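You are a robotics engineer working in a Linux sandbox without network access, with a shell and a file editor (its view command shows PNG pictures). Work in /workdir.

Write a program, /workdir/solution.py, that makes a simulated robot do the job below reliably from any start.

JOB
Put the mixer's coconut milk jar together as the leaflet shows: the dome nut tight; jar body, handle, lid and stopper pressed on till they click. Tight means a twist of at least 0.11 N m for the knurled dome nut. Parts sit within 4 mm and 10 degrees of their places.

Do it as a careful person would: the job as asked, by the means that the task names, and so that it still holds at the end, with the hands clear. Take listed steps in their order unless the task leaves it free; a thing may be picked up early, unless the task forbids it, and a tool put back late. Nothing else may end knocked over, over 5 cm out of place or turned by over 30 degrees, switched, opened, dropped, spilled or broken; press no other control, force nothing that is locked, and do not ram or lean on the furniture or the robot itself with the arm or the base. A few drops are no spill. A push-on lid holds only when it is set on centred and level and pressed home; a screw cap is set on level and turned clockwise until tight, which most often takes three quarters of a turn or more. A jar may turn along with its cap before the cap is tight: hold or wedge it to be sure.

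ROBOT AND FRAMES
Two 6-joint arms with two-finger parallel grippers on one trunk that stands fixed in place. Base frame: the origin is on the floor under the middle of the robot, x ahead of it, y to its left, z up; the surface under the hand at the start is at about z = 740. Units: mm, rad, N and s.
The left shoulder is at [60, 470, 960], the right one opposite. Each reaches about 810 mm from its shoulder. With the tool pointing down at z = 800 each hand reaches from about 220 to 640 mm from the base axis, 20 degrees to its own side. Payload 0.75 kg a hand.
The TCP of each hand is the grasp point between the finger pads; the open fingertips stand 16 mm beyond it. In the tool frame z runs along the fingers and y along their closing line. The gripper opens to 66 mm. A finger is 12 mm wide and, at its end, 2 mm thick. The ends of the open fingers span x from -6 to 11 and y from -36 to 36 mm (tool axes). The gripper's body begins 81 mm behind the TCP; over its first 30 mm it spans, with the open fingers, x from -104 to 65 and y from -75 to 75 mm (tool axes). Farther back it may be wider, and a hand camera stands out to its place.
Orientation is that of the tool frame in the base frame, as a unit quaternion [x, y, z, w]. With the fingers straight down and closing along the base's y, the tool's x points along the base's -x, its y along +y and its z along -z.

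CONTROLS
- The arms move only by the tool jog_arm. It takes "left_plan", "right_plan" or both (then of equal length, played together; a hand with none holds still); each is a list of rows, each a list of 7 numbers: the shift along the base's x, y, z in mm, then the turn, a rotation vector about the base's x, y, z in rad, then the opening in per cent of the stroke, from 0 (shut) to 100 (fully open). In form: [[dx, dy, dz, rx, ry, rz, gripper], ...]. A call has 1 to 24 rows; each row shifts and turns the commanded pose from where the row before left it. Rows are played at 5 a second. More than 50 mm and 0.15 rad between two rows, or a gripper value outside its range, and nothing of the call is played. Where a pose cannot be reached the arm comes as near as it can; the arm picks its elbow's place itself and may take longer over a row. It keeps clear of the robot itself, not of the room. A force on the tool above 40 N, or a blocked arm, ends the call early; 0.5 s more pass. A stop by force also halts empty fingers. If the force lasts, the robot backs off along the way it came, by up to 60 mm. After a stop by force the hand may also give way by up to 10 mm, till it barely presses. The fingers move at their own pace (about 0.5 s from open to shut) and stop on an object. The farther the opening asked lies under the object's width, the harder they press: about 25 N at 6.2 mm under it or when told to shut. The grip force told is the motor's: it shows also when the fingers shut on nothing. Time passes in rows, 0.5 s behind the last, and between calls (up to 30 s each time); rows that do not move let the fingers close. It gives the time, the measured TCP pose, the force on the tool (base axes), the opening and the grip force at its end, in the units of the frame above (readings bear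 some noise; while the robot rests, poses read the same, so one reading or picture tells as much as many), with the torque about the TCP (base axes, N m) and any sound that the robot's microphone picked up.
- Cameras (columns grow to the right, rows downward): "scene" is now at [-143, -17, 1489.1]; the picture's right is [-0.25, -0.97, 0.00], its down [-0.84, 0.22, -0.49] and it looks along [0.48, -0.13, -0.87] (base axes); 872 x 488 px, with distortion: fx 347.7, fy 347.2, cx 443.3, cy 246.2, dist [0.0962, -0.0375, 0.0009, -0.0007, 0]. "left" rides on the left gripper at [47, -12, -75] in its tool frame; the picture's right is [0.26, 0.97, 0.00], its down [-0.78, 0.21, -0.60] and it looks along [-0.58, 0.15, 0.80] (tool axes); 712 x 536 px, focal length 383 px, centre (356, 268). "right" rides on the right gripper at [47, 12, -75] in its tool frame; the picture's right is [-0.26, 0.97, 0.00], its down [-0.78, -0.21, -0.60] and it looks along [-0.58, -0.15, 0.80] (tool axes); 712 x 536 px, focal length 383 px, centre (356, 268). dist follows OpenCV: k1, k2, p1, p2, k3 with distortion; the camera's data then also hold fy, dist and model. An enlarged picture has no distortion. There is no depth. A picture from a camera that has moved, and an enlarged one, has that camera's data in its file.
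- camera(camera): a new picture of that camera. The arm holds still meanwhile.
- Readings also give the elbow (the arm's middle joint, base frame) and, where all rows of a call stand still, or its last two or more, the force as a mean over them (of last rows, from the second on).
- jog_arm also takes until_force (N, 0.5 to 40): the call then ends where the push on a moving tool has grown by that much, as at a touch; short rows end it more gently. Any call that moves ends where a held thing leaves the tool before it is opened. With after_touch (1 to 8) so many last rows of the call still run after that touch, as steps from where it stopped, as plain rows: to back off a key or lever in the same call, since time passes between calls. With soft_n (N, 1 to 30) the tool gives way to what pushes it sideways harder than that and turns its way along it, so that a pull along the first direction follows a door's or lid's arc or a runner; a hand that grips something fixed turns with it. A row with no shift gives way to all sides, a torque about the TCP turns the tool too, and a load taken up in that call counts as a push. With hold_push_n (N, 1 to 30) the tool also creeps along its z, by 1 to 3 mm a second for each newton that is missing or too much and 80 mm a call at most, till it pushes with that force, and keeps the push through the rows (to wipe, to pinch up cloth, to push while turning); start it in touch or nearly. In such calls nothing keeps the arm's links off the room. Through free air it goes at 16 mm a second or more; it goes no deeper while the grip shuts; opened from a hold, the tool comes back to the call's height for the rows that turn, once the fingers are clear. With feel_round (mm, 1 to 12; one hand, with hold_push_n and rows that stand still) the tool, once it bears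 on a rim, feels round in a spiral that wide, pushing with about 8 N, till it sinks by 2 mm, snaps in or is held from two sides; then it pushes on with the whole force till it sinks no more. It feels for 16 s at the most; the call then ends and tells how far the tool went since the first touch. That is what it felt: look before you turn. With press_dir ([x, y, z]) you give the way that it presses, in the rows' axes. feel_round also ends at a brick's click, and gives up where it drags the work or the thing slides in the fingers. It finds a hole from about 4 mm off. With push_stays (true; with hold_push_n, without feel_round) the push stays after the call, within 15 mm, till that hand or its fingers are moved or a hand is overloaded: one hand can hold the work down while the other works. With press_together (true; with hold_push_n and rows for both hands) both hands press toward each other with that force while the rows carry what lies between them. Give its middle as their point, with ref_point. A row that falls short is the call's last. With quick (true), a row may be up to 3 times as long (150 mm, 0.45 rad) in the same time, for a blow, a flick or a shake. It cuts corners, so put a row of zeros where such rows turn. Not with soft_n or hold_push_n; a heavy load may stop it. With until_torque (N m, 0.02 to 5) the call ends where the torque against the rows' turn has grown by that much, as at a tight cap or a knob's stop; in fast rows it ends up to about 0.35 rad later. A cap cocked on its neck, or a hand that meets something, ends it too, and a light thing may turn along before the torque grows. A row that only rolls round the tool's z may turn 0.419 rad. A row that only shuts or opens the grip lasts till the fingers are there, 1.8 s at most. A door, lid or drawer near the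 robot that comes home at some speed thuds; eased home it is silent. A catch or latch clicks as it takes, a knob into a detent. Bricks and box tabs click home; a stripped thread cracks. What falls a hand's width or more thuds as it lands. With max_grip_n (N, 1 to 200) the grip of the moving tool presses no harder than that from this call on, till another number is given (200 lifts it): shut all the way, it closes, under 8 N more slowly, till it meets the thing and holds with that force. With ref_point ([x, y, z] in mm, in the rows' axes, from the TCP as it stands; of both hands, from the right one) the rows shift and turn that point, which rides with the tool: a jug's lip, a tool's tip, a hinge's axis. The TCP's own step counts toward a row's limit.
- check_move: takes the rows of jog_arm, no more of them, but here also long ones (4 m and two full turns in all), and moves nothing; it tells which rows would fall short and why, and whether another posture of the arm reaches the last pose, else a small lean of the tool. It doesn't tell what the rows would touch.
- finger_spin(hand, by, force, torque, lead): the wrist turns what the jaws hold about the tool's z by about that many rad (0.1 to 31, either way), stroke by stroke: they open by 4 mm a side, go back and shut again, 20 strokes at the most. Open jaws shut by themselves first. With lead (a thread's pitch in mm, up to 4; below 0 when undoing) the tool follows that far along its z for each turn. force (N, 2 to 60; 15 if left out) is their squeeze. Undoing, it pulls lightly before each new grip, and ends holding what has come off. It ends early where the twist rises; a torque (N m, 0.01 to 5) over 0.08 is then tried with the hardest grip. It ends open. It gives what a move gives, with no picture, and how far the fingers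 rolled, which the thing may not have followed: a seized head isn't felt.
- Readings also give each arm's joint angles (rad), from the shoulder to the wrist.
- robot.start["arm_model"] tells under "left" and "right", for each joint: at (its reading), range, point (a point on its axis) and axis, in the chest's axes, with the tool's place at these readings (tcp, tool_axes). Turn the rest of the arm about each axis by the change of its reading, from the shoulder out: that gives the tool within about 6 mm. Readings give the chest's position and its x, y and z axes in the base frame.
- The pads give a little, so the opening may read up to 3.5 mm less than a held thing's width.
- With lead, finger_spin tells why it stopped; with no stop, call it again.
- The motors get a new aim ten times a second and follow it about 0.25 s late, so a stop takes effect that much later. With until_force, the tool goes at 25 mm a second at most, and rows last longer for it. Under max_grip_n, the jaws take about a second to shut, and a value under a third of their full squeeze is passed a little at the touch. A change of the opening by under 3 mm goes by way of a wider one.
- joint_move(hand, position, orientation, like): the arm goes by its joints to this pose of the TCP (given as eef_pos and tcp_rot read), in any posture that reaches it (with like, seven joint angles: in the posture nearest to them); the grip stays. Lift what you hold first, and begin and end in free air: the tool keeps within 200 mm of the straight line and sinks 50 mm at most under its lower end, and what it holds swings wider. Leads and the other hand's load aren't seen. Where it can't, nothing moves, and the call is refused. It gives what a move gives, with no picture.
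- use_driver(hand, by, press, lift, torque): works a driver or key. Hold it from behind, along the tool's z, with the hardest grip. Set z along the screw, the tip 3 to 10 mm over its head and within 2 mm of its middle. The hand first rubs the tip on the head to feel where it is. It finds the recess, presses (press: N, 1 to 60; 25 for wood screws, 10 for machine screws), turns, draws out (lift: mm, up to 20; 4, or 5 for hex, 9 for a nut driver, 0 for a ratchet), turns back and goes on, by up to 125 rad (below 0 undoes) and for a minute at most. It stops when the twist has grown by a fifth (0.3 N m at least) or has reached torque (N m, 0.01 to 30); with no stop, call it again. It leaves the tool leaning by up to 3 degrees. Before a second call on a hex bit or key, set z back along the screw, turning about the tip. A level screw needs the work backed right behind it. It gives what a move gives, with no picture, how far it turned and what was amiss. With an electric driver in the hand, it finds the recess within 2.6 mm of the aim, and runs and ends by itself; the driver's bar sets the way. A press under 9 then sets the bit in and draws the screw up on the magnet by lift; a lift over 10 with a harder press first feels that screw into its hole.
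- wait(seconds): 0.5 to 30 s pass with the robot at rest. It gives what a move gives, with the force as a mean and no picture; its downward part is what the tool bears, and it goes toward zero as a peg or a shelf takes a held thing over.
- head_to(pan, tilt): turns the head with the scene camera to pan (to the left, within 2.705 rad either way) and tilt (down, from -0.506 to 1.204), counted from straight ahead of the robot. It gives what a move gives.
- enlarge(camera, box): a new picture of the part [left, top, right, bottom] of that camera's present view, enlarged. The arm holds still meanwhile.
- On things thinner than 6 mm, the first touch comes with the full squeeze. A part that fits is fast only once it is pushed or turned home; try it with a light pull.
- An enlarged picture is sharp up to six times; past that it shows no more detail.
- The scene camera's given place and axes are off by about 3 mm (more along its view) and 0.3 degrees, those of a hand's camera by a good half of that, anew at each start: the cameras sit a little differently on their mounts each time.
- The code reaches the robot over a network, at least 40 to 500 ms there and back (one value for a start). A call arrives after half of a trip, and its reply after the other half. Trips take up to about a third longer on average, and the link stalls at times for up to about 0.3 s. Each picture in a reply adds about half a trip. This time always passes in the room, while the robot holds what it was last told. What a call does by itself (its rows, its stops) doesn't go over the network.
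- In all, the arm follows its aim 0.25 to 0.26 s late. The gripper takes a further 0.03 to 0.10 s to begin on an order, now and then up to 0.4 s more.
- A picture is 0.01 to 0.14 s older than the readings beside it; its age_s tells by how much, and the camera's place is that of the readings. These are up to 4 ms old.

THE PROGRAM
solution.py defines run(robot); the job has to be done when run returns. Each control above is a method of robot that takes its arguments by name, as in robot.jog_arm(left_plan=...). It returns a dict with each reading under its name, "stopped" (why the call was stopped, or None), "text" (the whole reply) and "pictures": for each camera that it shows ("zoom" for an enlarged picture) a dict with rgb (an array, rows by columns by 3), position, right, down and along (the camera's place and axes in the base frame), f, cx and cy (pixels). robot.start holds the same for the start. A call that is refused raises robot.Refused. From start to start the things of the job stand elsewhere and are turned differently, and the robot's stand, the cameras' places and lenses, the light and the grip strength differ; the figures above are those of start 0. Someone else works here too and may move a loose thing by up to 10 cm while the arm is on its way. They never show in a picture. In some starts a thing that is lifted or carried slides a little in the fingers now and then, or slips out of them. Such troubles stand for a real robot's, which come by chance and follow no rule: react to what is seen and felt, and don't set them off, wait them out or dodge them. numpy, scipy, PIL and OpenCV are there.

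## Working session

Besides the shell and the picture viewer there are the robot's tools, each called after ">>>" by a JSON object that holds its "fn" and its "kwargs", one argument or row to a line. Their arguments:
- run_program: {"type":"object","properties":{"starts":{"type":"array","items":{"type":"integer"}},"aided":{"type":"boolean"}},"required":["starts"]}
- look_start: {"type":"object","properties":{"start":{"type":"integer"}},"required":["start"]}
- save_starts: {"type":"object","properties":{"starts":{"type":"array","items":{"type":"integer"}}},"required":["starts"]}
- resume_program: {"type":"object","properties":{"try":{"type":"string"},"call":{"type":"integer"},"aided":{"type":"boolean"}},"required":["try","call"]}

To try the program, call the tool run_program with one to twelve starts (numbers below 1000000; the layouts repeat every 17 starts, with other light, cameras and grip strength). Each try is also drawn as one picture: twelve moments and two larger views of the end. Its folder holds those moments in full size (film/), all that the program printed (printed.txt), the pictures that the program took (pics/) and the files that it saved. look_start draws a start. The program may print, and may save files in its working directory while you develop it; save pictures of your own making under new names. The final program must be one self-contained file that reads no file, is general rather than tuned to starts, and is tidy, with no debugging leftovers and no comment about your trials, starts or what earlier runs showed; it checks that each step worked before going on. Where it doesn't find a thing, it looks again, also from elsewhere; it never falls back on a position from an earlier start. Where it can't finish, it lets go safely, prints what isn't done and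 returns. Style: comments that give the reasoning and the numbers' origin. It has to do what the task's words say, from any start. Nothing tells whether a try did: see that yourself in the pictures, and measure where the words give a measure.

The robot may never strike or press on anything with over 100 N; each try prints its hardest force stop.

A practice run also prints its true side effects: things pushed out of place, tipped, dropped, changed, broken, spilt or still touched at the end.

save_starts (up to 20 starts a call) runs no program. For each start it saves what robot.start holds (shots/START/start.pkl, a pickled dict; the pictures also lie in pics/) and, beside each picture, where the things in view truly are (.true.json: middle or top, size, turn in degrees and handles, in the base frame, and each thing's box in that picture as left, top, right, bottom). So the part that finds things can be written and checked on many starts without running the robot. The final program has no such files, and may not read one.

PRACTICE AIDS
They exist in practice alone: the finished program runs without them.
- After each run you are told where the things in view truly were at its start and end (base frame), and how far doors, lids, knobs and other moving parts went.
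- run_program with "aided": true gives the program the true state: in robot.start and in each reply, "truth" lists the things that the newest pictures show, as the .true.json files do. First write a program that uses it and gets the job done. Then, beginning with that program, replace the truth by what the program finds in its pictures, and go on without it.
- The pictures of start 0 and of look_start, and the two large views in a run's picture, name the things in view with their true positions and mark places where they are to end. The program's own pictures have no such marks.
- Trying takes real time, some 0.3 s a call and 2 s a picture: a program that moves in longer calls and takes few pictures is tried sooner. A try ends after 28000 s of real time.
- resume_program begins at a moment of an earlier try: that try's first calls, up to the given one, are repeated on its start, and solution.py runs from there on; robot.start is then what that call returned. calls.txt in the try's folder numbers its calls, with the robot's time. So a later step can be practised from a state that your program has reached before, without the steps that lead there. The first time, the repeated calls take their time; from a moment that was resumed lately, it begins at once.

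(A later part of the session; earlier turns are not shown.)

```bash
cd /workdir/dev; cat s42_parts.py s45_scene.py
```

```text
# ---------------------------------------------------------------------------
# The parts, each in its own frame: z up as it sits in the jar, origin in the
# middle of its underside. All sizes were measured in the cameras' pictures.
# ---------------------------------------------------------------------------
def beater(arms):
    """A hub with a square hole, and wire loops that point at the hole's sides."""
    hub = ring(STEEL, 3.8, 9.25, 0, 8)
    hub.crease[[0, 3]] = False
    loop = [(8.2, -3.1)] + [(24.1 + 4.2 * np.cos(a), 4.2 * np.sin(a)) for a in np.linspace(-90, 90, 5) * DEG] + [(8.2, 3.1)]
    wires = []
    for k in range(arms):
        corners = np.c_[loop, np.full(len(loop), 4.0)] @ rot(EZ * 2 * np.pi * k / arms).T
        wires += [wire(STEEL, a, b, 1.5) for a, b in zip(corners, corners[1:])]
    return [hub] + wires


def peg(at, radius):
    return Lathe(BROWN, [(0, 12), (8.3, 12), (8.3, 19), (radius, 19), (radius, 27), (0, 27)], at)


PEGS = {"bush": (-75, -100), "spacer": (-75, -35), "four-armed beater": (55, -100), "two-armed beater": (55, -20)}
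BOARD_TOP, PEG_SHOULDER = 12.0, 19.0
SHAPES = {
    "foot": [Lathe(BLUE, [(0, 0), (51.8, 0), (54.7, 30), (54.7, 46), (48.7, 46), (47.2, 44.5), (47.2, 30), (0, 30)]),
             ring(STEEL, 0, 37, 30, 30.8), ring(STEEL, 0, 10.6, 30.8, 33.5),
             box(STEEL, (-3.4, 3.4), (-3.4, 3.4), (33.5, 66.3)),
             Lathe(STEEL, [(0, 66.3), (2.9, 66.3), (2.9, 77), (1.9, 78), (0, 78)])]
    + [box(BLUE, (48, 66), (-7.7, 7.7), (12.6, 29.3), 2, k * np.pi / 2) for k in range(4)],
    "bush": [Lathe(BLACK, [(6.3, 0), (12, 0), (12.5, 0.5), (12.5, 8.5), (12, 9), (6.3, 9), (5.8, 8.5), (5.8, 0.5)])],
    "four-armed beater": beater(4),
    "spacer": [ring(BRASS, 5.4, 9.35, 0, 8)],
    "two-armed beater": beater(2),
    "nut": [Lathe(STEEL, [(0, 12), (3.9, 12), (3.9, 0), (11.8, 0), (11.8, 1.5), (12.4, 1.5), (12.4, 13.7), (12.1, 13.7),
                          (11, 18), (6, 19.4), (0, 20)])],
    "gasket": [ring(RED, 39.2, 46.2, 0, 8)],
    "sleeve": [ring(WHITE, 34, 37.2, 88.4, 98), ring(STEEL, 35.5, 36.5, 8, 88.4), ring(STEEL, 34, 37.2, 0, 8)],
    "body": [Lathe(STEEL, [(43.4, 0), (45.8, 0), (59.3, 103.8), (58.3, 105), (57, 105)]),
             box(BLUE, (56, 65), (-10.7, 10.7), (66.1, 85.7), 0.5), box(BLUE, (75.8, 79.3), (-10.7, 10.7), (66.1, 85.7), 0.5),
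             box(BLUE, (60, 79.3), (-10.7, -7.3), (66.1, 85.7), 0.5), box(BLUE, (60, 79.3), (7.3, 10.7), (66.1, 85.7), 0.5)],
    "handle": [box(BLUE, (35.7, 51.2), (-10.6, 10.6), (7, 86), 4.4), box(WHITE, (34, 52), (-10.7, 10.7), (0, 7.7), 2),
               box(BLUE, (0, 45), (-9.8, 9.8), (72.4, 86), 3.6), box(BLUE, (1, 11), (-7.1, 7.1), (54.5, 73.6), 0.5)],
    "lid": [Lathe(WHITE, [(13.3, 0), (55, 0), (55, 8.7), (61, 8.7), (61, 11.8), (18.8, 12.8), (13.3, 12.8)]),
            ring(BLUE, 13.3, 18.8, 12.8, 30)],
    "stopper": [Lathe(WHITE, [(0, 0), (11, 0), (13, 2.5), (13, 10.4), (19, 10.4), (19, 14), (17, 16.2), (9.8, 16.2),
                              (9.8, 30.5), (8.3, 32), (0, 32)])],
    "small board": [box(WOOD, (-120, 120), (-150, 150), (0, BOARD_TOP), 2.7)]
    + [peg(at, 2.8 if "beater" in name else 4) for name, at in PEGS.items()],
    "large board": [box(WOOD, (-135, 135), (-150, 150), (0, BOARD_TOP), 2.7),
                    box(BROWN, (44.6, 70.6), (-97.9, -72.9), (BOARD_TOP, 96), 0.5)],
    "leaflet": [Hull(WHITE, [(x, y + d, z) for x in (-210, 210) for y, z in ((0, 0), (122, 265)) for d in (0, 1)])],
}
FURNITURE = ("large board", "small board", "leaflet")
# The turn about z after which a part looks the same; the others are round.
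PERIODS = {"foot": np.pi / 2, "four-armed beater": np.pi / 2, "two-armed beater": np.pi,
           "body": 2 * np.pi, "handle": 2 * np.pi, **dict.fromkeys(FURNITURE, 2 * np.pi)}
# Besides upright, a part can rest on these faces of its hull: the direction in it that then points up.
RESTS = {"bush": [EX], "spacer": [EX], "nut": [EX, -EZ], "sleeve": [EX, -EZ], "body": [(0, 1, -0.13), -EZ],
         "lid": [-EZ, (0.4, 0, -0.92)], "stopper": [(0.86, 0, -0.51), (0.79, 0, 0.61), -EZ],
         "handle": [EY, -EY, (0.86, 0, 0.51), -EX, -EZ]}
# Those of its rests on which a part is steady enough to be set down for a new grip.
SET_DOWN = {"nut": [EZ, EX], "stopper": [EZ, (0.79, 0, 0.61), (0.86, 0, -0.51)], "handle": [EY, -EY, (0.86, 0, 0.51)],
            "bush": [EZ], "sleeve": [EZ, EX]}


def finger(side):
    """One finger in the tool frame, shut: a wedge-shaped blade and the boss it hangs from."""
    blade = [(x, y, 16.7) for x in (8.6, -1.7) for y in (0, 0.5)]
    blade += [(-28.6, 7.3, -60), (22, 4.7, -45), (-20, 28, -60), (20.5, 28.7, -45)]
    boss = [(19.3 + 11.7 * np.cos(a), y, -55 + 11.7 * np.sin(a)) for a in np.arange(0, 121, 30) * DEG for y in (7, 25)]
    boss += [(x, y, -75) for x in (31, -5) for y in (9, 25)]
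    return [Hull(FINGER, np.array(corners) * [1, side, 1]) for corners in (blade, boss)]


FINGERS = {side: finger(side) for side in (1, -1)}
# The rail, motor, bracket, camera and wrist in the tool frame, measured in the head camera's pictures.
HAND_BOXES = (((-20, 22), (-75, 75), (-104, -81)), ((-44, 20), (-22, 22), (-137, -104)), ((-118, -44), (-27, 27), (-146, -104)),
              ((22, 65), (-26, 26), (-98, -72)), ((-36, 36), (-36, 36), (-228, -137)))


class Part(Thing):
    """A thing on the table, with a cloud of surface points and the covariance of its pose."""

    def __init__(self, name):
        super().__init__(name, SHAPES[name])
        surfaces = [solid.surface(8 if solid.radius > 100 else 3) for solid in self.solids]
        self.points, self.normals = (np.vstack(column) for column in zip(*surfaces))
        self.materials = np.concatenate([np.full(len(p), s.material) for s, (p, _) in zip(self.solids, surfaces)])
        self.middle = (self.points.min(axis=0) + self.points.max(axis=0)) / 2
        self.radius = float(np.linalg.norm(self.points - self.middle, axis=1).max())
        self.period = PERIODS.get(name, 0)
        self.ups = [EZ] + [unit(up) for up in RESTS.get(name, [])]
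        # refuted are places where it seemed to be from afar, but was not.
        self.spread, self.refuted = None, []
        # With fewer of its edges agreeing than this it is not there. The nut's knurl mirrors the ground.
        self.least_share = 0.2 if name == "nut" else 0.35

    def centre(self):
        return apply(self.world(), self.middle)

    def cloud(self):
        return apply(self.world(), self.points)


# ---------------------------------------------------------------------------
# The scene: what lies where. A thing is searched for in two stages: its
# surface is laid over the picture's colours at many poses, and the best few of
# those are fitted to the edges, which decide.
# ---------------------------------------------------------------------------
class Colours:
    """For each material and pixel of a picture: how much the pixel speaks for (+1) or against (-1) it."""

    def __init__(self, picture, wide=None):
        """wide is the whole view of the same camera, where picture is a close-up."""
        self.picture, self.shrink = picture, max(1, round(picture.f / 700))
        features = cv2.resize(picture.features, None, fx=1 / self.shrink, fy=1 / self.shrink, interpolation=cv2.INTER_AREA)
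        # The table's green sets the white balance; nothing else is short of both red and blue.
        samples = cv2.GaussianBlur((wide or picture).features, (0, 0), 1.5)[::3, ::3].reshape(-1, 3)
        samples = samples[(samples[:, 1] < -0.07) & (samples[:, 2] < 0.02) & (samples[:, 1] + samples[:, 2] < -0.22)]
        features = cv2.GaussianBlur(features, (0, 0), 0.8) - (np.median(samples, axis=0) if len(samples) > 100 else [1.9, -0.2, -0.13])
        self.like = np.array([np.exp(-0.5 * np.sum(((features - c) / s) ** 2, axis=2)) for c, s in zip(COLOURS, COLOUR_SPREADS)])
        green = cv2.morphologyEx((self.like[GREEN] > 0.3).astype(np.uint8), cv2.MORPH_OPEN, np.ones((7, 7)))
        self.table = np.full_like(green, wide is not None)
        if green.any():
            cv2.fillConvexPoly(self.table, cv2.convexHull(cv2.findNonZero(green)), 1)
        self.board, self.explained = np.zeros_like(green), np.zeros_like(green)

    def pixels(self, points):
        """Row and column of each point, and whether it falls in the picture."""
        pixels = np.round((self.picture.pixel_of(points) + 0.5) / self.shrink - 0.5).astype(np.int32)
        kept = np.clip(pixels, 0, np.array(self.table.shape[::-1]) - 1)
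        return kept[..., 1], kept[..., 0], np.all(kept == pixels, axis=-1)

    def explain(self, thing):
        """A thing has been found: its pixels are no evidence for another."""
        for solid in thing.solids:
            points = apply(thing.world(), solid.surface(4 if solid.radius < 100 else 8)[0])
            points = points[apply(inv(self.picture.camera.pose), points)[:, 2] > 30]
            pixels = (self.picture.pixel_of(points) / self.shrink).astype(np.int32)
            if thing.name in ("gasket", "foot"):
                # Something may lie inside these.
                cv2.polylines(self.explained, list(pixels[:, None].repeat(2, axis=1)), False, 1, 3)
            elif len(pixels):
                cv2.fillConvexPoly(self.board if solid.material == WOOD else self.explained, cv2.convexHull(pixels), 1)

    def weigh(self):
        ground = np.where(self.board > 0, self.like[WOOD], self.like[GREEN])
        gains = (self.like - ground - 0.03) / (self.like + ground + 0.03)
        # Steel may mirror the ground, and other things lie on the boards.
        gains[STEEL] = np.maximum(gains[STEEL], np.where(ground < 0.05, 0.3, -0.15) - self.like[[BLUE, RED]].sum(axis=0))
        gains[WOOD] = np.maximum(gains[WOOD], 0.3 - 3 * ground).clip(-1)
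        self.gains = np.where((self.explained > 0) | (self.table == 0), -0.05, gains).astype(np.float32)
        self.clutter = (self.like[[GREEN, WOOD]].max(axis=0) < 0.05) & (self.explained == 0)


# Large and plain things come first: what they explain cannot mislead the search for the others.
SEARCH_ORDER = ("leaflet", "large board", "small board", "foot", "lid", "gasket", "sleeve", "body", "handle", *PEGS, "stopper", "nut")
# The front and the top of the robot's own deck, as check_move tells them, and 25 mm for the error of the arms' readings.
DECK_X, DECK_Z = 168.0 + 25, 862.0 + 25


class Scene:
    def __init__(self):
        self.parts = {name: Part(name) for name in SHAPES}
        self.boards = [self.parts["large board"], self.parts["small board"]]
        # The x of the table's near edge.
        self.edge = None

    def __getitem__(self, name):
        return self.parts[name]

    def known(self):
        return [part for part in self.parts.values() if all(carrier.pose is not None for carrier in part.carriers())]

    def group(self, part):
        """A part and those that have been put on it."""
        return [part] + [other for other in self.parts.values() if other.rides_with is part]

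    def ground(self, points, margin=0.0):
        """The height of the table, of the deck or of a board (grown by margin) under each point."""
        level = np.where(points[..., 0] < DECK_X, DECK_Z, TABLE_Z)
        for board in self.boards:
            if board.pose is not None:
                local = np.abs(apply(inv(board.pose), points)[..., :2])
                level[np.all(local < board.points[:, :2].max(axis=0) + margin, axis=-1)] = TABLE_Z + BOARD_TOP
        return level

    def rest(self, part, eye):
        """One view tells a thing's distance poorly: slide it along the line of sight till it touches the ground."""
        sight = unit(part.centre() - eye)
        slides = np.arange(-40, 40, 0.25)
        cloud = part.cloud()
        low = cloud[cloud[:, 2] < cloud[:, 2].min() + BOARD_TOP + 1]
        slid = low[::len(low) // 300 + 1] + slides[:, None, None] * sight
        gap = (slid[..., 2] - self.ground(slid, -2)).min(axis=1)
        part.pose = shifted(part.pose, sight * slides[np.argmax(gap < 0.1) if gap.min() < 0.1 else -1])

    def proposals(self, part, colours, up):
        """The poses, best first, at which a thing resting this way up covers pixels of its own colours."""
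        picture, eye, gains = colours.picture, colours.picture.camera.pose[:3, 3], colours.gains
        group = self.group(part)
        frames = [np.eye(4)] + [rider.pose for rider in group[1:]]
        points = np.vstack([apply(T, p.points) for T, p in zip(frames, group)])
        normals = np.vstack([p.normals @ T[:3, :3].T for T, p in zip(frames, group)])
        materials = np.concatenate([p.materials for p in group])
        areas = np.linalg.norm(normals, axis=1)
        picks = np.random.default_rng(0).choice(len(points), 360, p=areas / areas.sum())
        stride = float(np.clip(part.radius / 9, 3, 16))
        spots = np.stack(np.meshgrid(np.arange(180, 800, stride), np.arange(-800, 560, stride), TABLE_Z), axis=-1).reshape(-1, 3)
        spots[:, 2] = TABLE_Z if part.name in FURNITURE else self.ground(spots)
        # Only spots near some pixels of the thing's main colour are worth trying.
        signs = cv2.morphologyEx((gains[np.bincount(materials, areas).argmax()] > 0.4).astype(np.uint8), cv2.MORPH_OPEN, np.ones((3, 3)))
        off_sign = np.minimum(cv2.distanceTransform(1 - signs, cv2.DIST_L2, 3), 1e4) * colours.shrink / picture.f
        R = turn_between(up, EZ)
        spots[:, 2] += R[2] @ part.middle - (points @ R[2]).min()
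        rows, columns, inside = colours.pixels(spots)
        spots = spots[(inside | (part.name == "leaflet")) & (
            off_sign[rows, columns] * np.linalg.norm(spots - eye, axis=1) < part.radius * (0.9 if part.name == "gasket" else 0.4))]
        period, found = max(p.period for p in group) if abs(up[2]) == 1 else 2 * np.pi, []
        # A thing must also end where it should: there is ground all round it, or in front of the leaflet.
        sideways, circle = unit(np.cross(spots - eye, EZ)), turns(EZ, np.arange(24) * 15 * DEG)[:, :, 0]
        halo = 1.2 * part.radius * (circle[:, :1] * sideways[:, None] + circle[:, 1:2] * unit(np.cross(spots - eye, sideways))[:, None])
        apron = np.array([(x, y, 0) for x in np.linspace(-200, 200, 12) for y in (-12, -30)]) - part.middle
        yaws = np.arange(0, max(period, 1e-3) * (len(spots) > 0), (6 if part.name in FURNITURE else 15) * DEG)
        # The leaflet leans away from its reader.
        for yaw in yaws[np.sin(yaws) < 0] if part.name == "leaflet" else yaws:
            R = rot(EZ * yaw) @ turn_between(up, EZ)
            facing = unit(eye - spots) @ (unit(normals[picks]) @ R.T).T
            seen = np.flatnonzero(facing.max(axis=0) > 0.1)
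            weights = np.maximum(facing[:, seen[:160]], 0) * len(seen) / len(seen[:160]) / len(picks)
            rows, columns, inside = colours.pixels(spots[:, None] + (points[picks[seen[:160]]] - part.middle) @ R.T)
            merits = np.sum(weights * inside * gains[materials[picks[seen[:160]]], rows, columns], axis=1)
            if part not in self.boards:
                rows, columns, _ = colours.pixels(spots[:, None] + (apron @ R.T if part.name == "leaflet" else halo))
                merits *= (1 - 0.9 * colours.clutter[rows, columns].mean(axis=1)) ** 2
            for _ in range(4):
                best = merits.argmax()
                found.append((merits[best], pose(spots[best] - R @ part.middle, R)))
                merits[np.linalg.norm(spots - spots[best], axis=1) < 0.5 * part.radius] = -1
        chosen = []
        for merit, T in sorted(found, key=lambda pair: -pair[0]):
            if merit > 0 and len(chosen) < 6 and not any(self._alike(part, T, other) for _, other in chosen):
                chosen.append((merit, T))
        return chosen

    @staticmethod
    def _alike(part, A, B):
        turn = norm(step_between(A, B)[3:]) if part.period else angle_between(A[:3, 2], B[:3, 2])
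        return norm(apply(A, part.middle) - apply(B, part.middle)) < 0.5 * part.radius and turn < 35 * DEG

    def refine(self, part, picture, others, within, resting=True):
        """Fit a thing that is within so many mm of its pose; tells the share of its edges that agree."""
        eye, group = picture.camera.pose[:3, 3], self.group(part)
        scale, reach = picture.f / norm(part.centre() - eye), min(within / 1.5, 14)
        level = part.name in FURNITURE or not resting
        shift, _ = best_shift(picture, group, others, within * scale)
        part.pose = shifted(part.pose, picture.point_at(picture.pixel_of(part.centre()) + shift, part.centre()[2]) - part.centre())
        for widths in ((0.7 * reach, 0.5 * reach), (0.4 * reach, 0.25 * reach, 2 / scale)):
            sight = unit(part.centre() - eye)
            prior = spread((reach, reach, 0.01 if level else reach), (0.01, 0.01, 10) if level else (7, 7, 20))
            if not level:
                prior[:3, :3] -= (reach ** 2 - 2.0 ** 2) * np.outer(sight, sight)
            shares, _ = fit([picture], group, others, {part: (part.pose, prior)}, np.maximum(np.array(widths) * scale, 2.5))
            if not level:
                self.rest(part, eye)
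        return overall(shares)

    def find_turn(self, part, pictures, hands):
        """Lugs and socket are small beside the round rest: try all turns, judged by their edges alone. Tells whether it turned the part."""
        start, results = part.pose, []
        marked = [member for member in self.group(part) if member.period]
        marks, rounds = ([Thing(member.name, [solid for solid in member.solids if isinstance(solid, kind)], np.eye(4), member)
                          for member in marked] for kind in (Hull, Lathe))
        hiding = rounds + list(hands) + [other for other in self.known() if other not in marked]
        period = max(member.period for member in marked)
        for yaw in np.arange(0, period, 3 * DEG):
            part.pose = start @ pose(R=rot(EZ * yaw))
            shares = agreement([Edges(picture, marks, hiding, 4.0) for picture in pictures], marks)
            # The present turn gets a lead of three edge points.
            results.append((sum((share - 0.4) * count for share, count in shares.values()) + 3 * (yaw == 0), -abs(wrap(yaw, period)), yaw))
        part.pose = start @ pose(R=rot(EZ * wrap(max(results)[2], period)))
        return max(results)[2] != 0

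    def search(self, part, colours, second=None, hands=()):
        """Find a thing anywhere in a picture; a second one from elsewhere helps to judge. Its pose is None if it is not there."""
        colours.weigh()
        picture, believed, part.pose = colours.picture, part.pose, None
        others, (upright, *lying) = self.known() + list(hands), [self.proposals(part, colours, up) for up in part.ups]
        candidates = upright + [candidate for found in lying for candidate in found[:3]]
        # The colours hardly tell which way round a board lies, or a nut on its side.
        if part in self.boards:
            candidates += [(merit, T @ pose(R=rot(EZ * np.pi))) for merit, T in upright[:2]]
        if part.name == "nut" and second is not None:
            candidates += [(merit, pose(apply(T, part.middle) - R @ part.middle, R))
                           for merit, T in lying[0][:1] for R in turns(EZ, np.arange(1, 12) * 30 * DEG) @ T[:3, :3]]
        top, results = max([merit for merit, _ in candidates], default=1), []
        for merit, part.pose in candidates + [(top, believed)] * (believed is not None):
            if merit < 0.4 * top:
                continue
            if part.pose is not believed or second is None:
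                # The body's wall mirrors the ground, which leads its colour proposals astray.
                share = self.refine(part, picture, others, max(part.radius * (0.5 if part.name == "body" else 0.25), 6))
            if second is not None:
                shares, _ = fit([picture, second], self.group(part), others, {part: (part.pose, spread(5, 7))}, (20, 14, 9, 6, 4, 3))
                share = overall(shares)
            if not any(norm(part.centre() - place) < 10 for place in part.refuted):
                # From afar, some parts look much the same upside down; upright is likelier.
                hunch = 0.3 * merit / top + 0.15 * (part.pose[2, 2] > 0.8)
                results.append((share + hunch * (1 if second is None else 0.1), share, part.pose))
        _, share, T = max(results, key=lambda result: result[0], default=(0, 0, None))
        part.pose = T if share > part.least_share else None
        if part.pose is not None:
            self.settle(part, picture.camera.pose[:3, 3])
            if part.name in ("foot", "body"):
                self.find_turn(part, [picture] + [second] * (second is not None), hands)
        return results

    def settle(self, part, eye):
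        """A thing that lies nearly flat on level ground lies quite flat: that fixes its height and tilt."""
        part.spread, sight = spread(3, 7), unit(part.centre() - eye)
        part.spread[:3, :3] += 7.0 ** 2 * np.outer(sight, sight)
        up = max(part.ups, key=lambda direction: part.pose[2, :3] @ direction)
        cloud = part.cloud()
        low = cloud[cloud[:, 2] < cloud[:, 2].min() + 9]
        ground = np.r_[self.ground(low, 6), self.ground(low, -6)]
        if part.name in FURNITURE:
            part.spread = spread((3, 3, 0.1), (0.05, 0.05, 2))
        elif np.abs(up).max() == 1 and part.pose[2, :3] @ up > np.cos(6 * DEG) and np.ptp(ground) == 0 and low[:, 2].min() < ground[0] + 12:
            R = turn_between(part.pose[:3, :3] @ up, EZ) @ part.pose[:3, :3]
            part.pose = pose(part.centre() - R @ part.middle, R)
            part.pose[2, 3] += ground[0] - part.cloud()[:, 2].min()
            part.spread = spread((3, 3, 0.2), (0.2, 0.2, 6))

    def is_pegged(self, part):
        board = self["small board"]
        return (part.name in PEGS and part.pose is not None and board.pose is not None
                and norm(apply(board.pose, [*PEGS[part.name], PEG_SHOULDER]) - part.pose[:3, 3]) < 8 and part.pose[2, 2] > 0.95)

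    def on_peg(self, part, picture):
        """Is one of the small parts on its peg? Its pose is set accordingly."""
        board = self["small board"]
        if board.pose is not None:
            part.pose = board.pose @ pose([*PEGS[part.name], PEG_SHOULDER])
            part.spread = spread((2, 2, 0.2), (0.5, 0.5, 6))
            # The peg itself must not pass for the part, so the colour has to fit, too.
            if self.refine(part, picture, self.known(), 3.0, resting=False) > part.least_share:
                return True
        part.pose = None
        return False

    def survey(self, picture):
        """Check all loose things against a picture of the table, and search for those that are not where they were."""
        colours, line = Colours(picture), np.array([(x, 0, TABLE_Z) for x in range(230, 400, 2)])
        # The table's front face is green, too, and makes it seem 12 mm nearer.
        self.edge = line[colours.table[colours.pixels(line)[:2]].argmax(), 0] + 12
        loose = [self[name] for name in SEARCH_ORDER if self[name].rides_with is None]
        for part in loose:
            if part.pose is not None:
                if self.refine(part, picture, self.known(), 10.0, resting=False) > part.least_share + 0.1:
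                    for member in self.group(part):
                        colours.explain(member)
                else:
                    part.pose = None
        for part in (part for part in loose if part.pose is None):
            if part.name not in PEGS or not self.on_peg(part, picture):
                self.search(part, colours)
            for member in self.group(part) if part.pose is not None else []:
                colours.explain(member)
```

```bash
cd /workdir/dev; cat s30_kin.py s50_arm.py s55_link.py
```

```text
# ---------------------------------------------------------------------------
# Arm kinematics. Link lengths are those that reproduce the TCP readings from
# the joint readings; the left arm mirrors the right one in joints 1, 4 and 6.
# ---------------------------------------------------------------------------
SIDE = {"right": 1, "left": -1}
UPPER_ARM, ELBOW_SET, FOREARM, HAND = 300.0, 59.55, 300.0, 199.8
JOINT_LOW = np.array([-3.054, -1.815, 0.035, -3.054, -1.832, -3.054])
JOINT_HIGH = np.array([3.054, 1.221, 3.106, 3.054, 2.199, 3.054])


def shoulder(side):
    return np.array([60.0, -470.0 * side, 960.0])


def chain(side, q):
    """The tool's pose, and each joint's axis and a point on it."""
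    R, p, axes, points = np.eye(3), shoulder(side), [], []
    links = ((0, 0, 0), (ELBOW_SET, 0, UPPER_ARM), (0, 0, FOREARM), (0, 0, 0), (0, 0, 0), (0, 0, HAND))
    for angle, axis, link in zip(q, (side * EZ, EY, EY, side * EZ, EY, side * EZ), links):
        axes.append(R @ axis)
        points.append(p)
        R = R @ rot(axis * angle)
        p = p + R @ link
    return pose(p, R), np.array(axes), np.array(points)


def forward(side, q):
    return chain(side, q)[0]


def jacobian(side, q, point=None):
    """Shift (of the TCP, or of a point that rides with it) and turn for each joint's turn."""
    T, axes, points = chain(side, q)
    return np.vstack([np.cross(axes, (T[:3, 3] if point is None else point) - points).T, axes.T])


def inverse(side, T):
    """Joint angles for one tool pose or many, elbow up and wrist bent down; nan beyond the arm's length."""
    x, y, z = np.moveaxis(T[..., :3, 3] - HAND * T[..., :3, 2] - shoulder(side), -1, 0)
    upper, set_angle = np.hypot(UPPER_ARM, ELBOW_SET), np.arctan2(ELBOW_SET, UPPER_ARM)
    with np.errstate(invalid="ignore"):
        bend = np.arccos((x * x + y * y + z * z - upper ** 2 - FOREARM ** 2) / (2 * upper * FOREARM))
    lean = np.arctan2(np.hypot(x, y), z) - np.arctan2(FOREARM * np.sin(bend), upper + FOREARM * np.cos(bend))
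    waist = np.arctan2(y, x)
    R = turns(EY, -lean - bend) @ turns(EZ, -waist) @ T[..., :3, :3]
    return np.stack([side * waist, lean - set_angle, bend + set_angle, side * np.arctan2(R[..., 1, 2], R[..., 0, 2]),
                     np.arccos(np.clip(R[..., 2, 2], -1, 1)), side * np.arctan2(R[..., 2, 1], -R[..., 2, 0])], axis=-1)


def within_reach(side, T):
    """Where the wrist would be too far out, lean the tool about its TCP towards the shoulder, by up to 6 degrees."""
    wrist = T[:3, 3] - HAND * T[:3, 2] - shoulder(side)
    axis = np.cross(T[:3, 2], unit(wrist))
    angle = np.clip((norm(wrist) - 601) / (HAND * norm(axis) + 1), 0, 6 * DEG)
    return pose(T[:3, 3], rot(unit(axis) * angle) @ T[:3, :3])


def awkwardness(q):
    """How ill a posture suits fine work; inf if it leaves no room to correct a few degrees in any joint."""
    with np.errstate(invalid="ignore"):
        possible = np.all((q > [-2.4, -1.2, 0.6, -1.9, 0.35, -2.85]) & (q < [2.4, 1.12, 2.7, 1.9, 2.08, 2.85]), axis=-1)
    stretch, straight_wrist = np.maximum(1.05 - q[..., 2], 0) / 0.2, np.maximum(0.8 - q[..., 4], 0) / 0.4
    return np.where(possible, stretch ** 2 + straight_wrist ** 2 + 0.02 * q[..., 5] ** 2, np.inf)


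def raised(side, q, rise):
    """The posture with the hand so much higher, and drawn in towards the shoulder where the arm is too short."""
    T = shifted(forward(side, q), EZ * rise)
    wrist = T[:3, 3] - HAND * T[:3, 2] - shoulder(side)
    reach = np.sqrt(max(590.0 ** 2 - wrist[2] ** 2, 200.0 ** 2))
    high = inverse(side, shifted(T, -unit(wrist * [1, 1, 0]) * max(norm(wrist[:2]) - reach, 0)))
    return q if rise <= 0 else np.clip(high, JOINT_LOW + 0.05, JOINT_HIGH - 0.05)


def facing(side, q, target):
    """The posture with the wrist where it is and the fingers pointing at a target, which the camera then sees."""
    T = forward(side, q)
    wrist = T[:3, 3] - HAND * T[:3, 2]
    R = turn_between(T[:3, 2] - 0.03 * T[:3, 0], target - wrist) @ T[:3, :3]
    aimed = inverse(side, pose(wrist + HAND * R[:, 2], R))
    aimed[5] = q[5] + wrap(aimed[5] - q[5])
    return np.clip(aimed, JOINT_LOW + 0.05, JOINT_HIGH - 0.05)
# ---------------------------------------------------------------------------
# An arm: where its hand truly is, and how to get it somewhere despite friction.
# ---------------------------------------------------------------------------
STROKE = 66.0
# The middle of the fingertips, in the tool frame.
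PAD = np.array([3.0, 0.0, 16.7])
# Each joint is a spring (N mm/rad) between its command and its link. Gravity
# pulls it past the command, by so many rad for each mm of the hand's lever, and
# it only starts once the command leads by its lost motion, which grows with
# that lever, too. All were fitted to moves between random postures.
STIFFNESS = np.array([43, 265, 227, 10.4, 37, 10.4]) * 1e3
SAG = np.array([0, 40, 28, 90, 70, 0]) * 1e-6
LOST_MOTION, LOST_MOTION_PER_MM = np.array([4, 2, 9, 2.5, 2, 5.5]) * 1e-3, np.array([0, 25, 0, 0, 0, 0]) * 1e-6
# The hand camera's nominal place and axes in the tool frame, from the robot's description.
MOUNTS = {name: pose((47.2, 12.5 * s, -75), Rotation.from_matrix(
    [[-0.2563 * s, -0.7758, -0.5765], [0.9666, -0.206 * s, -0.1526 * s], [0, -0.5964, 0.8027]]).as_matrix())
    for name, s in SIDE.items()}


class Arm:
    # The reading's error has a lasting part, as if each joint were misread, and
    # a passing part that belongs to one posture. Pictures tell about both.
    LASTING = np.diag(np.array([0.015, 0.015, 0.015, 0.045, 0.045, 0.045]) ** 2)
    PASSING = spread(2.0, 0.6)

    def __init__(self, link, name):
        self.link, self.name, self.side = link, name, SIDE[name]
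        self.camera, self.mount = Thing(name + " camera", []), MOUNTS[name]
        self.fingers = [Thing("finger", FINGERS[side], rides_with=self.camera) for side in (1, -1)]
        self.housing = Thing("hand", [box(FINGER, *spans) for spans in HAND_BOXES], inv(self.mount), self.camera)
        self.error = np.zeros(12)
        self.error_spread = block_diag(self.LASTING, self.PASSING)
        self.command, self.bias = None, np.zeros(6)
        # hold is the Move under way while the hand holds a part.
        self.opening, self.hold, self.q = STROKE, None, None

    def take_readings(self, reply):
        q = np.array(reply[self.name + "_joint angles"])[[0, 1, 3, 4, 5, 6]]
        # The position is told more finely than the joint angles are.
        q[:3] += np.linalg.lstsq(jacobian(self.side, q)[:3, :3],
                                 reply[self.name + "_eef_pos"] - forward(self.side, q)[:3, 3], rcond=0.02)[0]
        if self.q is not None:
            kept = np.exp(-np.abs(q - self.q).sum() / 3)
            fade = np.diag(np.r_[np.ones(6), np.full(6, kept)])
            self.error = fade @ self.error
            self.error_spread = fade @ self.error_spread @ fade + block_diag(np.zeros((6, 6)), (1 - kept ** 2) * self.PASSING)
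        self.q, self.width = q, reply[self.name + "_grip_width"]
        self.force, self.torque = np.array(reply[self.name + "_contact_force"]), np.array(reply[self.name + "_wrist_torque"])
        self.update()

    def update(self):
        self.tool = moved(forward(self.side, self.q + self.error[:6]), self.error[6:])
        self.camera.pose = self.tool @ self.mount
        for side, finger_ in zip((1, -1), self.fingers):
            finger_.pose = inv(self.mount) @ pose(EY * side * self.width / 2)

    def solids(self):
        return self.fingers + [self.housing]

    def calibrate(self, data):
        """The camera sits a little off its nominal place: the open finger blades in a picture tell by how much."""
        camera = Thing("mount", [], self.mount)
        blades = [Thing("blade", FINGERS[side][:1], pose(EY * side * self.width / 2)) for side in (1, -1)]
        fit([Picture(data, camera)], blades, blades, {camera: (self.mount, spread(1.5, 0.12))}, (20, 12, 7, 4, 3))
        self.mount = camera.pose
        self.update()

    def camera_prior(self):
        H = self._sensitivity()
        return self.camera.pose, H @ self.error_spread @ H.T + spread(0.2, 0.1)

    def _sensitivity(self):
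        return lever(self.tool[:3, :3] @ self.mount[:3, 3]) @ np.c_[jacobian(self.side, self.q), np.eye(6)]

    def learn(self, prior, covariance):
        """Take over the camera pose that a fit from this prior has left, as a Kalman filter would."""
        gain = self.error_spread @ self._sensitivity().T @ np.linalg.inv(prior[1])
        seen = self.camera.pose
        self.error = self.error + gain @ step_between(prior[0], seen)
        self.error_spread = self.error_spread - gain @ (prior[1] - covariance) @ gain.T
        self.error[6:] = step_between(forward(self.side, self.q + self.error[:6]), seen @ inv(self.mount))
        self.update()

    def joints_for(self, tool):
        q = inverse(self.side, within_reach(self.side, moved(tool, -self.error[6:]))) - self.error[:6]
        if not np.all((q > JOINT_LOW) & (q < JOINT_HIGH)):
            raise Setback("the %s arm cannot reach that far" % self.name)
        return q

    def command_for(self, q, way=0.0, push=(0, 0, 0)):
        """The pose to command so that the joints stand at q, on the verge of turning this way, and push so."""
        T, axes, points = chain(self.side, q)
        levers = np.sum(np.cross(T[:3, 3] - 110 * T[:3, 2] - points, -EZ) * axes, axis=1)
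        strain = np.sum(np.cross(apply(T, PAD) - points, push) * axes, axis=1) / STIFFNESS
        lead = np.clip(way + strain / 0.002, -1, 1) * (LOST_MOTION + LOST_MOTION_PER_MM * np.abs(levers))
        return forward(self.side, q - SAG * levers + self.bias + lead + strain)

    def anchor(self):
        """Rows only shift the commanded pose, which cannot be read. A joint move sets it to a known one."""
        self.bias = np.zeros(6)
        command = self.command_for(self.q)
        self.link.call("joint_move", hand=self.name, position=command[:3, 3].tolist(), like=np.insert(self.q, 2, 0).tolist(),
                       orientation=Rotation.from_matrix(command[:3, :3]).as_quat().tolist())
        self.command = command

    def play(self, commands):
        """Lead the commanded pose through these, a row for each or more where the robot's limits ask for it."""
        rows, before = [], self.command
        for command in commands:
            step = step_between(before, command)
            rolling = norm(command[:3, 2] - before[:3, 2]) + norm(step[:3]) < 1e-6
            count = int(max(norm(step[:3]) / 49, norm(step[3:]) / (0.41 if rolling else 0.148))) + 1
            rows += [step / count] * count
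            before = command
        for first in range(0, len(rows), 24):
            plan = [row.tolist() + [100 * self.opening / STROKE] for row in rows[first:first + 24]]
            reply = self.link.call("jog_arm", **{self.name + "_plan": plan})
            if reply["stopped"] or "out of reach" in reply["text"]:
                self.anchor()
                raise Setback("the %s arm was stopped: %s" % (self.name, reply["stopped"] or "out of reach"))
        self.command = before

    def follow(self, path, free=True, push=(0, 0, 0)):
        """Go through these joint angles. Joints that have nowhere to go are held amid their lost motion.

        Half of what a move through free air misses by is made up in the next.
        """
        q, way, commands = self.q, np.zeros(6), []
        for goal in path:
            q, way = goal, np.clip(way + (goal - q) / 0.002, -1, 1)
            commands.append(self.command_for(goal, way, push))
        self.play(commands)
        if free:
            self.bias += 0.5 * np.clip(q - self.q, -0.015, 0.015) * (np.abs(way) > 0.7)

    def line(self, goal, pace=40.0, free=True):
        """Go straight to a pose, by at most pace mm a row."""
        step = step_between(self.tool, goal)
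        count = int(max(norm(step[:3]) / pace, norm(step[3:]) / 0.12)) + 1
        self.follow([self.joints_for(moved(self.tool, step * (k + 1) / count)) for k in range(count)], free)

    def nudge(self, point, shift, roll):
        """Move a point that rides with the tool sideways by a millimetre or two, and roll the tool.

        The wrist joints alone do it: they have hardly any lost motion.
        """
        J = jacobian(self.side, self.q + self.error[:6], point)
        step = np.linalg.solve(np.vstack([J[:2, 3:], self.tool[:3, 2] @ J[3:, 3:]]), np.r_[shift[:2], roll])
        self.follow([self.q + np.r_[0, 0, 0, step]])

    def press(self, way, start, force):
        """Bear on what the hand touches, from one force to another by 2 N a row."""
        forces = np.linspace(start, force, int(abs(force - start) / 2) + 2)[1:]
        self.play([self.command_for(self.q, push=way * f) for f in forces])

    def roll(self, *stations, force=0.0):
        """Turn the last joint alone through these angles, while bearing down; tells the twist against it at the end."""
        stations = (self.q[5], *stations)
        angles = [angle for a, b in zip(stations, stations[1:]) for angle in np.linspace(a, b, int(abs(b - a) / 0.4) + 2)]
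        # Over rows that stand still the reading is a mean.
        self.follow([np.r_[self.q[:5], angle] for angle in angles + angles[-1:] * 3], free=False, push=-EZ * force)
        return -self.torque @ self.tool[:3, 2]

    def grip(self, opening):
        self.opening = opening
        self.play([self.command_for(self.q)])

    def swing(self, start, end):
        """Joint angles from start to end, one set for each row. All joints turn evenly, so none meets a limit."""
        along = [forward(self.side, start + (end - start) * share) for share in np.linspace(0, 1, 9)]
        steps = np.array([step_between(a, b) for a, b in zip(along, along[1:])])
        count = int(8 * max(np.linalg.norm(steps[:, :3], axis=1).max() / 42, np.linalg.norm(steps[:, 3:], axis=1).max() / 0.135)) + 1
        if np.abs(end - start).max() < 1e-6:
            return []
        # The first and last rows are half as long, to start and stop gently.
        return [start + (end - start) * min((k + 0.5) / count, 1) for k in range(count + 1)]


class Link:
    """The robot: passes calls on, keeps both arms' readings fresh and fetches pictures."""

    def __init__(self, robot):
        self.robot = robot
        self.arms = [Arm(self, name) for name in SIDE]
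        for arm in self.arms:
            arm.take_readings(robot.start)
            arm.calibrate(robot.start["pictures"][arm.name])
        self.lenses = {arm.name: self._lens(robot.start["pictures"][arm.name]) for arm in self.arms}
        self.head = Thing("scene camera", [])
        # +1 for each catch that was heard to take, -1 for each that came loose.
        self.catches = []
        for arm in self.arms:
            arm.anchor()

    @staticmethod
    def _lens(data):
        return {"f": data["f"], "centre": np.array([data["cx"], data["cy"]]), "dist": data.get("dist", (0, 0)),
                "size": np.array(data["rgb"].shape[1::-1])}

    def call(self, control, **arguments):
        try:
            reply = getattr(self.robot, control)(**arguments)
        except self.robot.Refused as refusal:
            raise Setback("the robot refused a call: %s" % refusal)
        heard = str(reply.get("heard"))
        self.catches += [1] * (heard.count("snap") + heard.count("click")) + [-1] * heard.count("pop")
        if "left_eef_pos" in reply:
            for arm in self.arms:
                arm.take_readings(reply)
        return reply

    def turn_head(self, pan, tilt):
        self.call("head_to", pan=pan, tilt=tilt)
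        data = self.call("camera", camera="scene")["pictures"]["scene"]
        self.lenses["scene"], self.head.pose = self._lens(data), camera_pose(data)

    def _pixels(self, name, camera, points):
        lens, X = self.lenses[name], apply(inv(camera.pose), points)
        flat = X[:, :2] / np.maximum(X[:, 2:], 10)
        r2 = np.minimum(np.sum(flat ** 2, axis=1, keepdims=True), 1.5)
        pixels = lens["f"] * flat * (1 + lens["dist"][0] * r2 + lens["dist"][1] * r2 ** 2) + lens["centre"]
        return np.clip(pixels, 0, lens["size"])

    def _enlarged(self, name, middle, zoom):
        size = self.lenses[name]["size"]
        half = size / (2 * np.clip(zoom, 1, 6))
        middle = np.clip(middle, half, size - half)
        corners = [int(round(v)) for v in np.r_[middle - half, middle + half]]
        return self.call("enlarge", camera=name, box=corners)["pictures"]["zoom"]

    def picture(self, arm):
        return Picture(self.call("camera", camera=arm.name)["pictures"][arm.name], arm.camera)

    def close_up(self, arm, points):
        """An enlarged picture that just shows the points: from an arm's camera, or else from the head."""
        name, camera = ("scene", self.head) if arm is None else (arm.name, arm.camera)
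        pixels = self._pixels(name, camera, points)
        low, high = pixels.min(axis=0), pixels.max(axis=0)
        return Picture(self._enlarged(name, (low + high) / 2, (self.lenses[name]["size"] / (high - low + 1)).min()), camera)

    def mosaic(self, points, grid):
        """One large picture of the points from the head, pieced together from a grid of enlarged ones."""
        pixels = self._pixels("scene", self.head, points)
        low, cell = pixels.min(axis=0), np.ptp(pixels, axis=0) / grid
        zoom = (self.lenses["scene"]["size"] / (1.08 * cell)).min()
        tiles = [self._enlarged("scene", low + cell * (np.array(index) + 0.5), zoom) for index in np.ndindex(*grid)]
        return Picture(stitched(tiles), self.head)


def stitched(tiles):
    """Enlarged pictures share one viewpoint and have no distortion, so they differ by scale and shift only."""
    f = min(tile["f"] for tile in tiles)
    corners = [(np.array([(0, 0), tile["rgb"].shape[1::-1]]) - [tile["cx"], tile["cy"]]) * f / tile["f"] for tile in tiles]
    centre = -np.min(corners, axis=(0, 1))
    width, height = (np.max(corners, axis=(0, 1)) + centre).astype(int)
    rgb = np.zeros((height, width, 3), np.uint8)
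    for tile, (corner, _) in zip(tiles, corners):
        scale = f / tile["f"]
        warp = np.c_[np.eye(2) * scale, corner + centre + 0.5 * (scale - 1)]
        layer = cv2.warpAffine(tile["rgb"], warp, (width, height), flags=cv2.INTER_CUBIC, borderMode=cv2.BORDER_REPLICATE)
        covered = cv2.warpAffine(np.ones(tile["rgb"].shape[:2], np.uint8), warp, (width, height), flags=cv2.INTER_NEAREST)
        rgb[covered > 0] = layer[covered > 0]
    return {"rgb": rgb, "f": f, "cx": centre[0], "cy": centre[1]}
```

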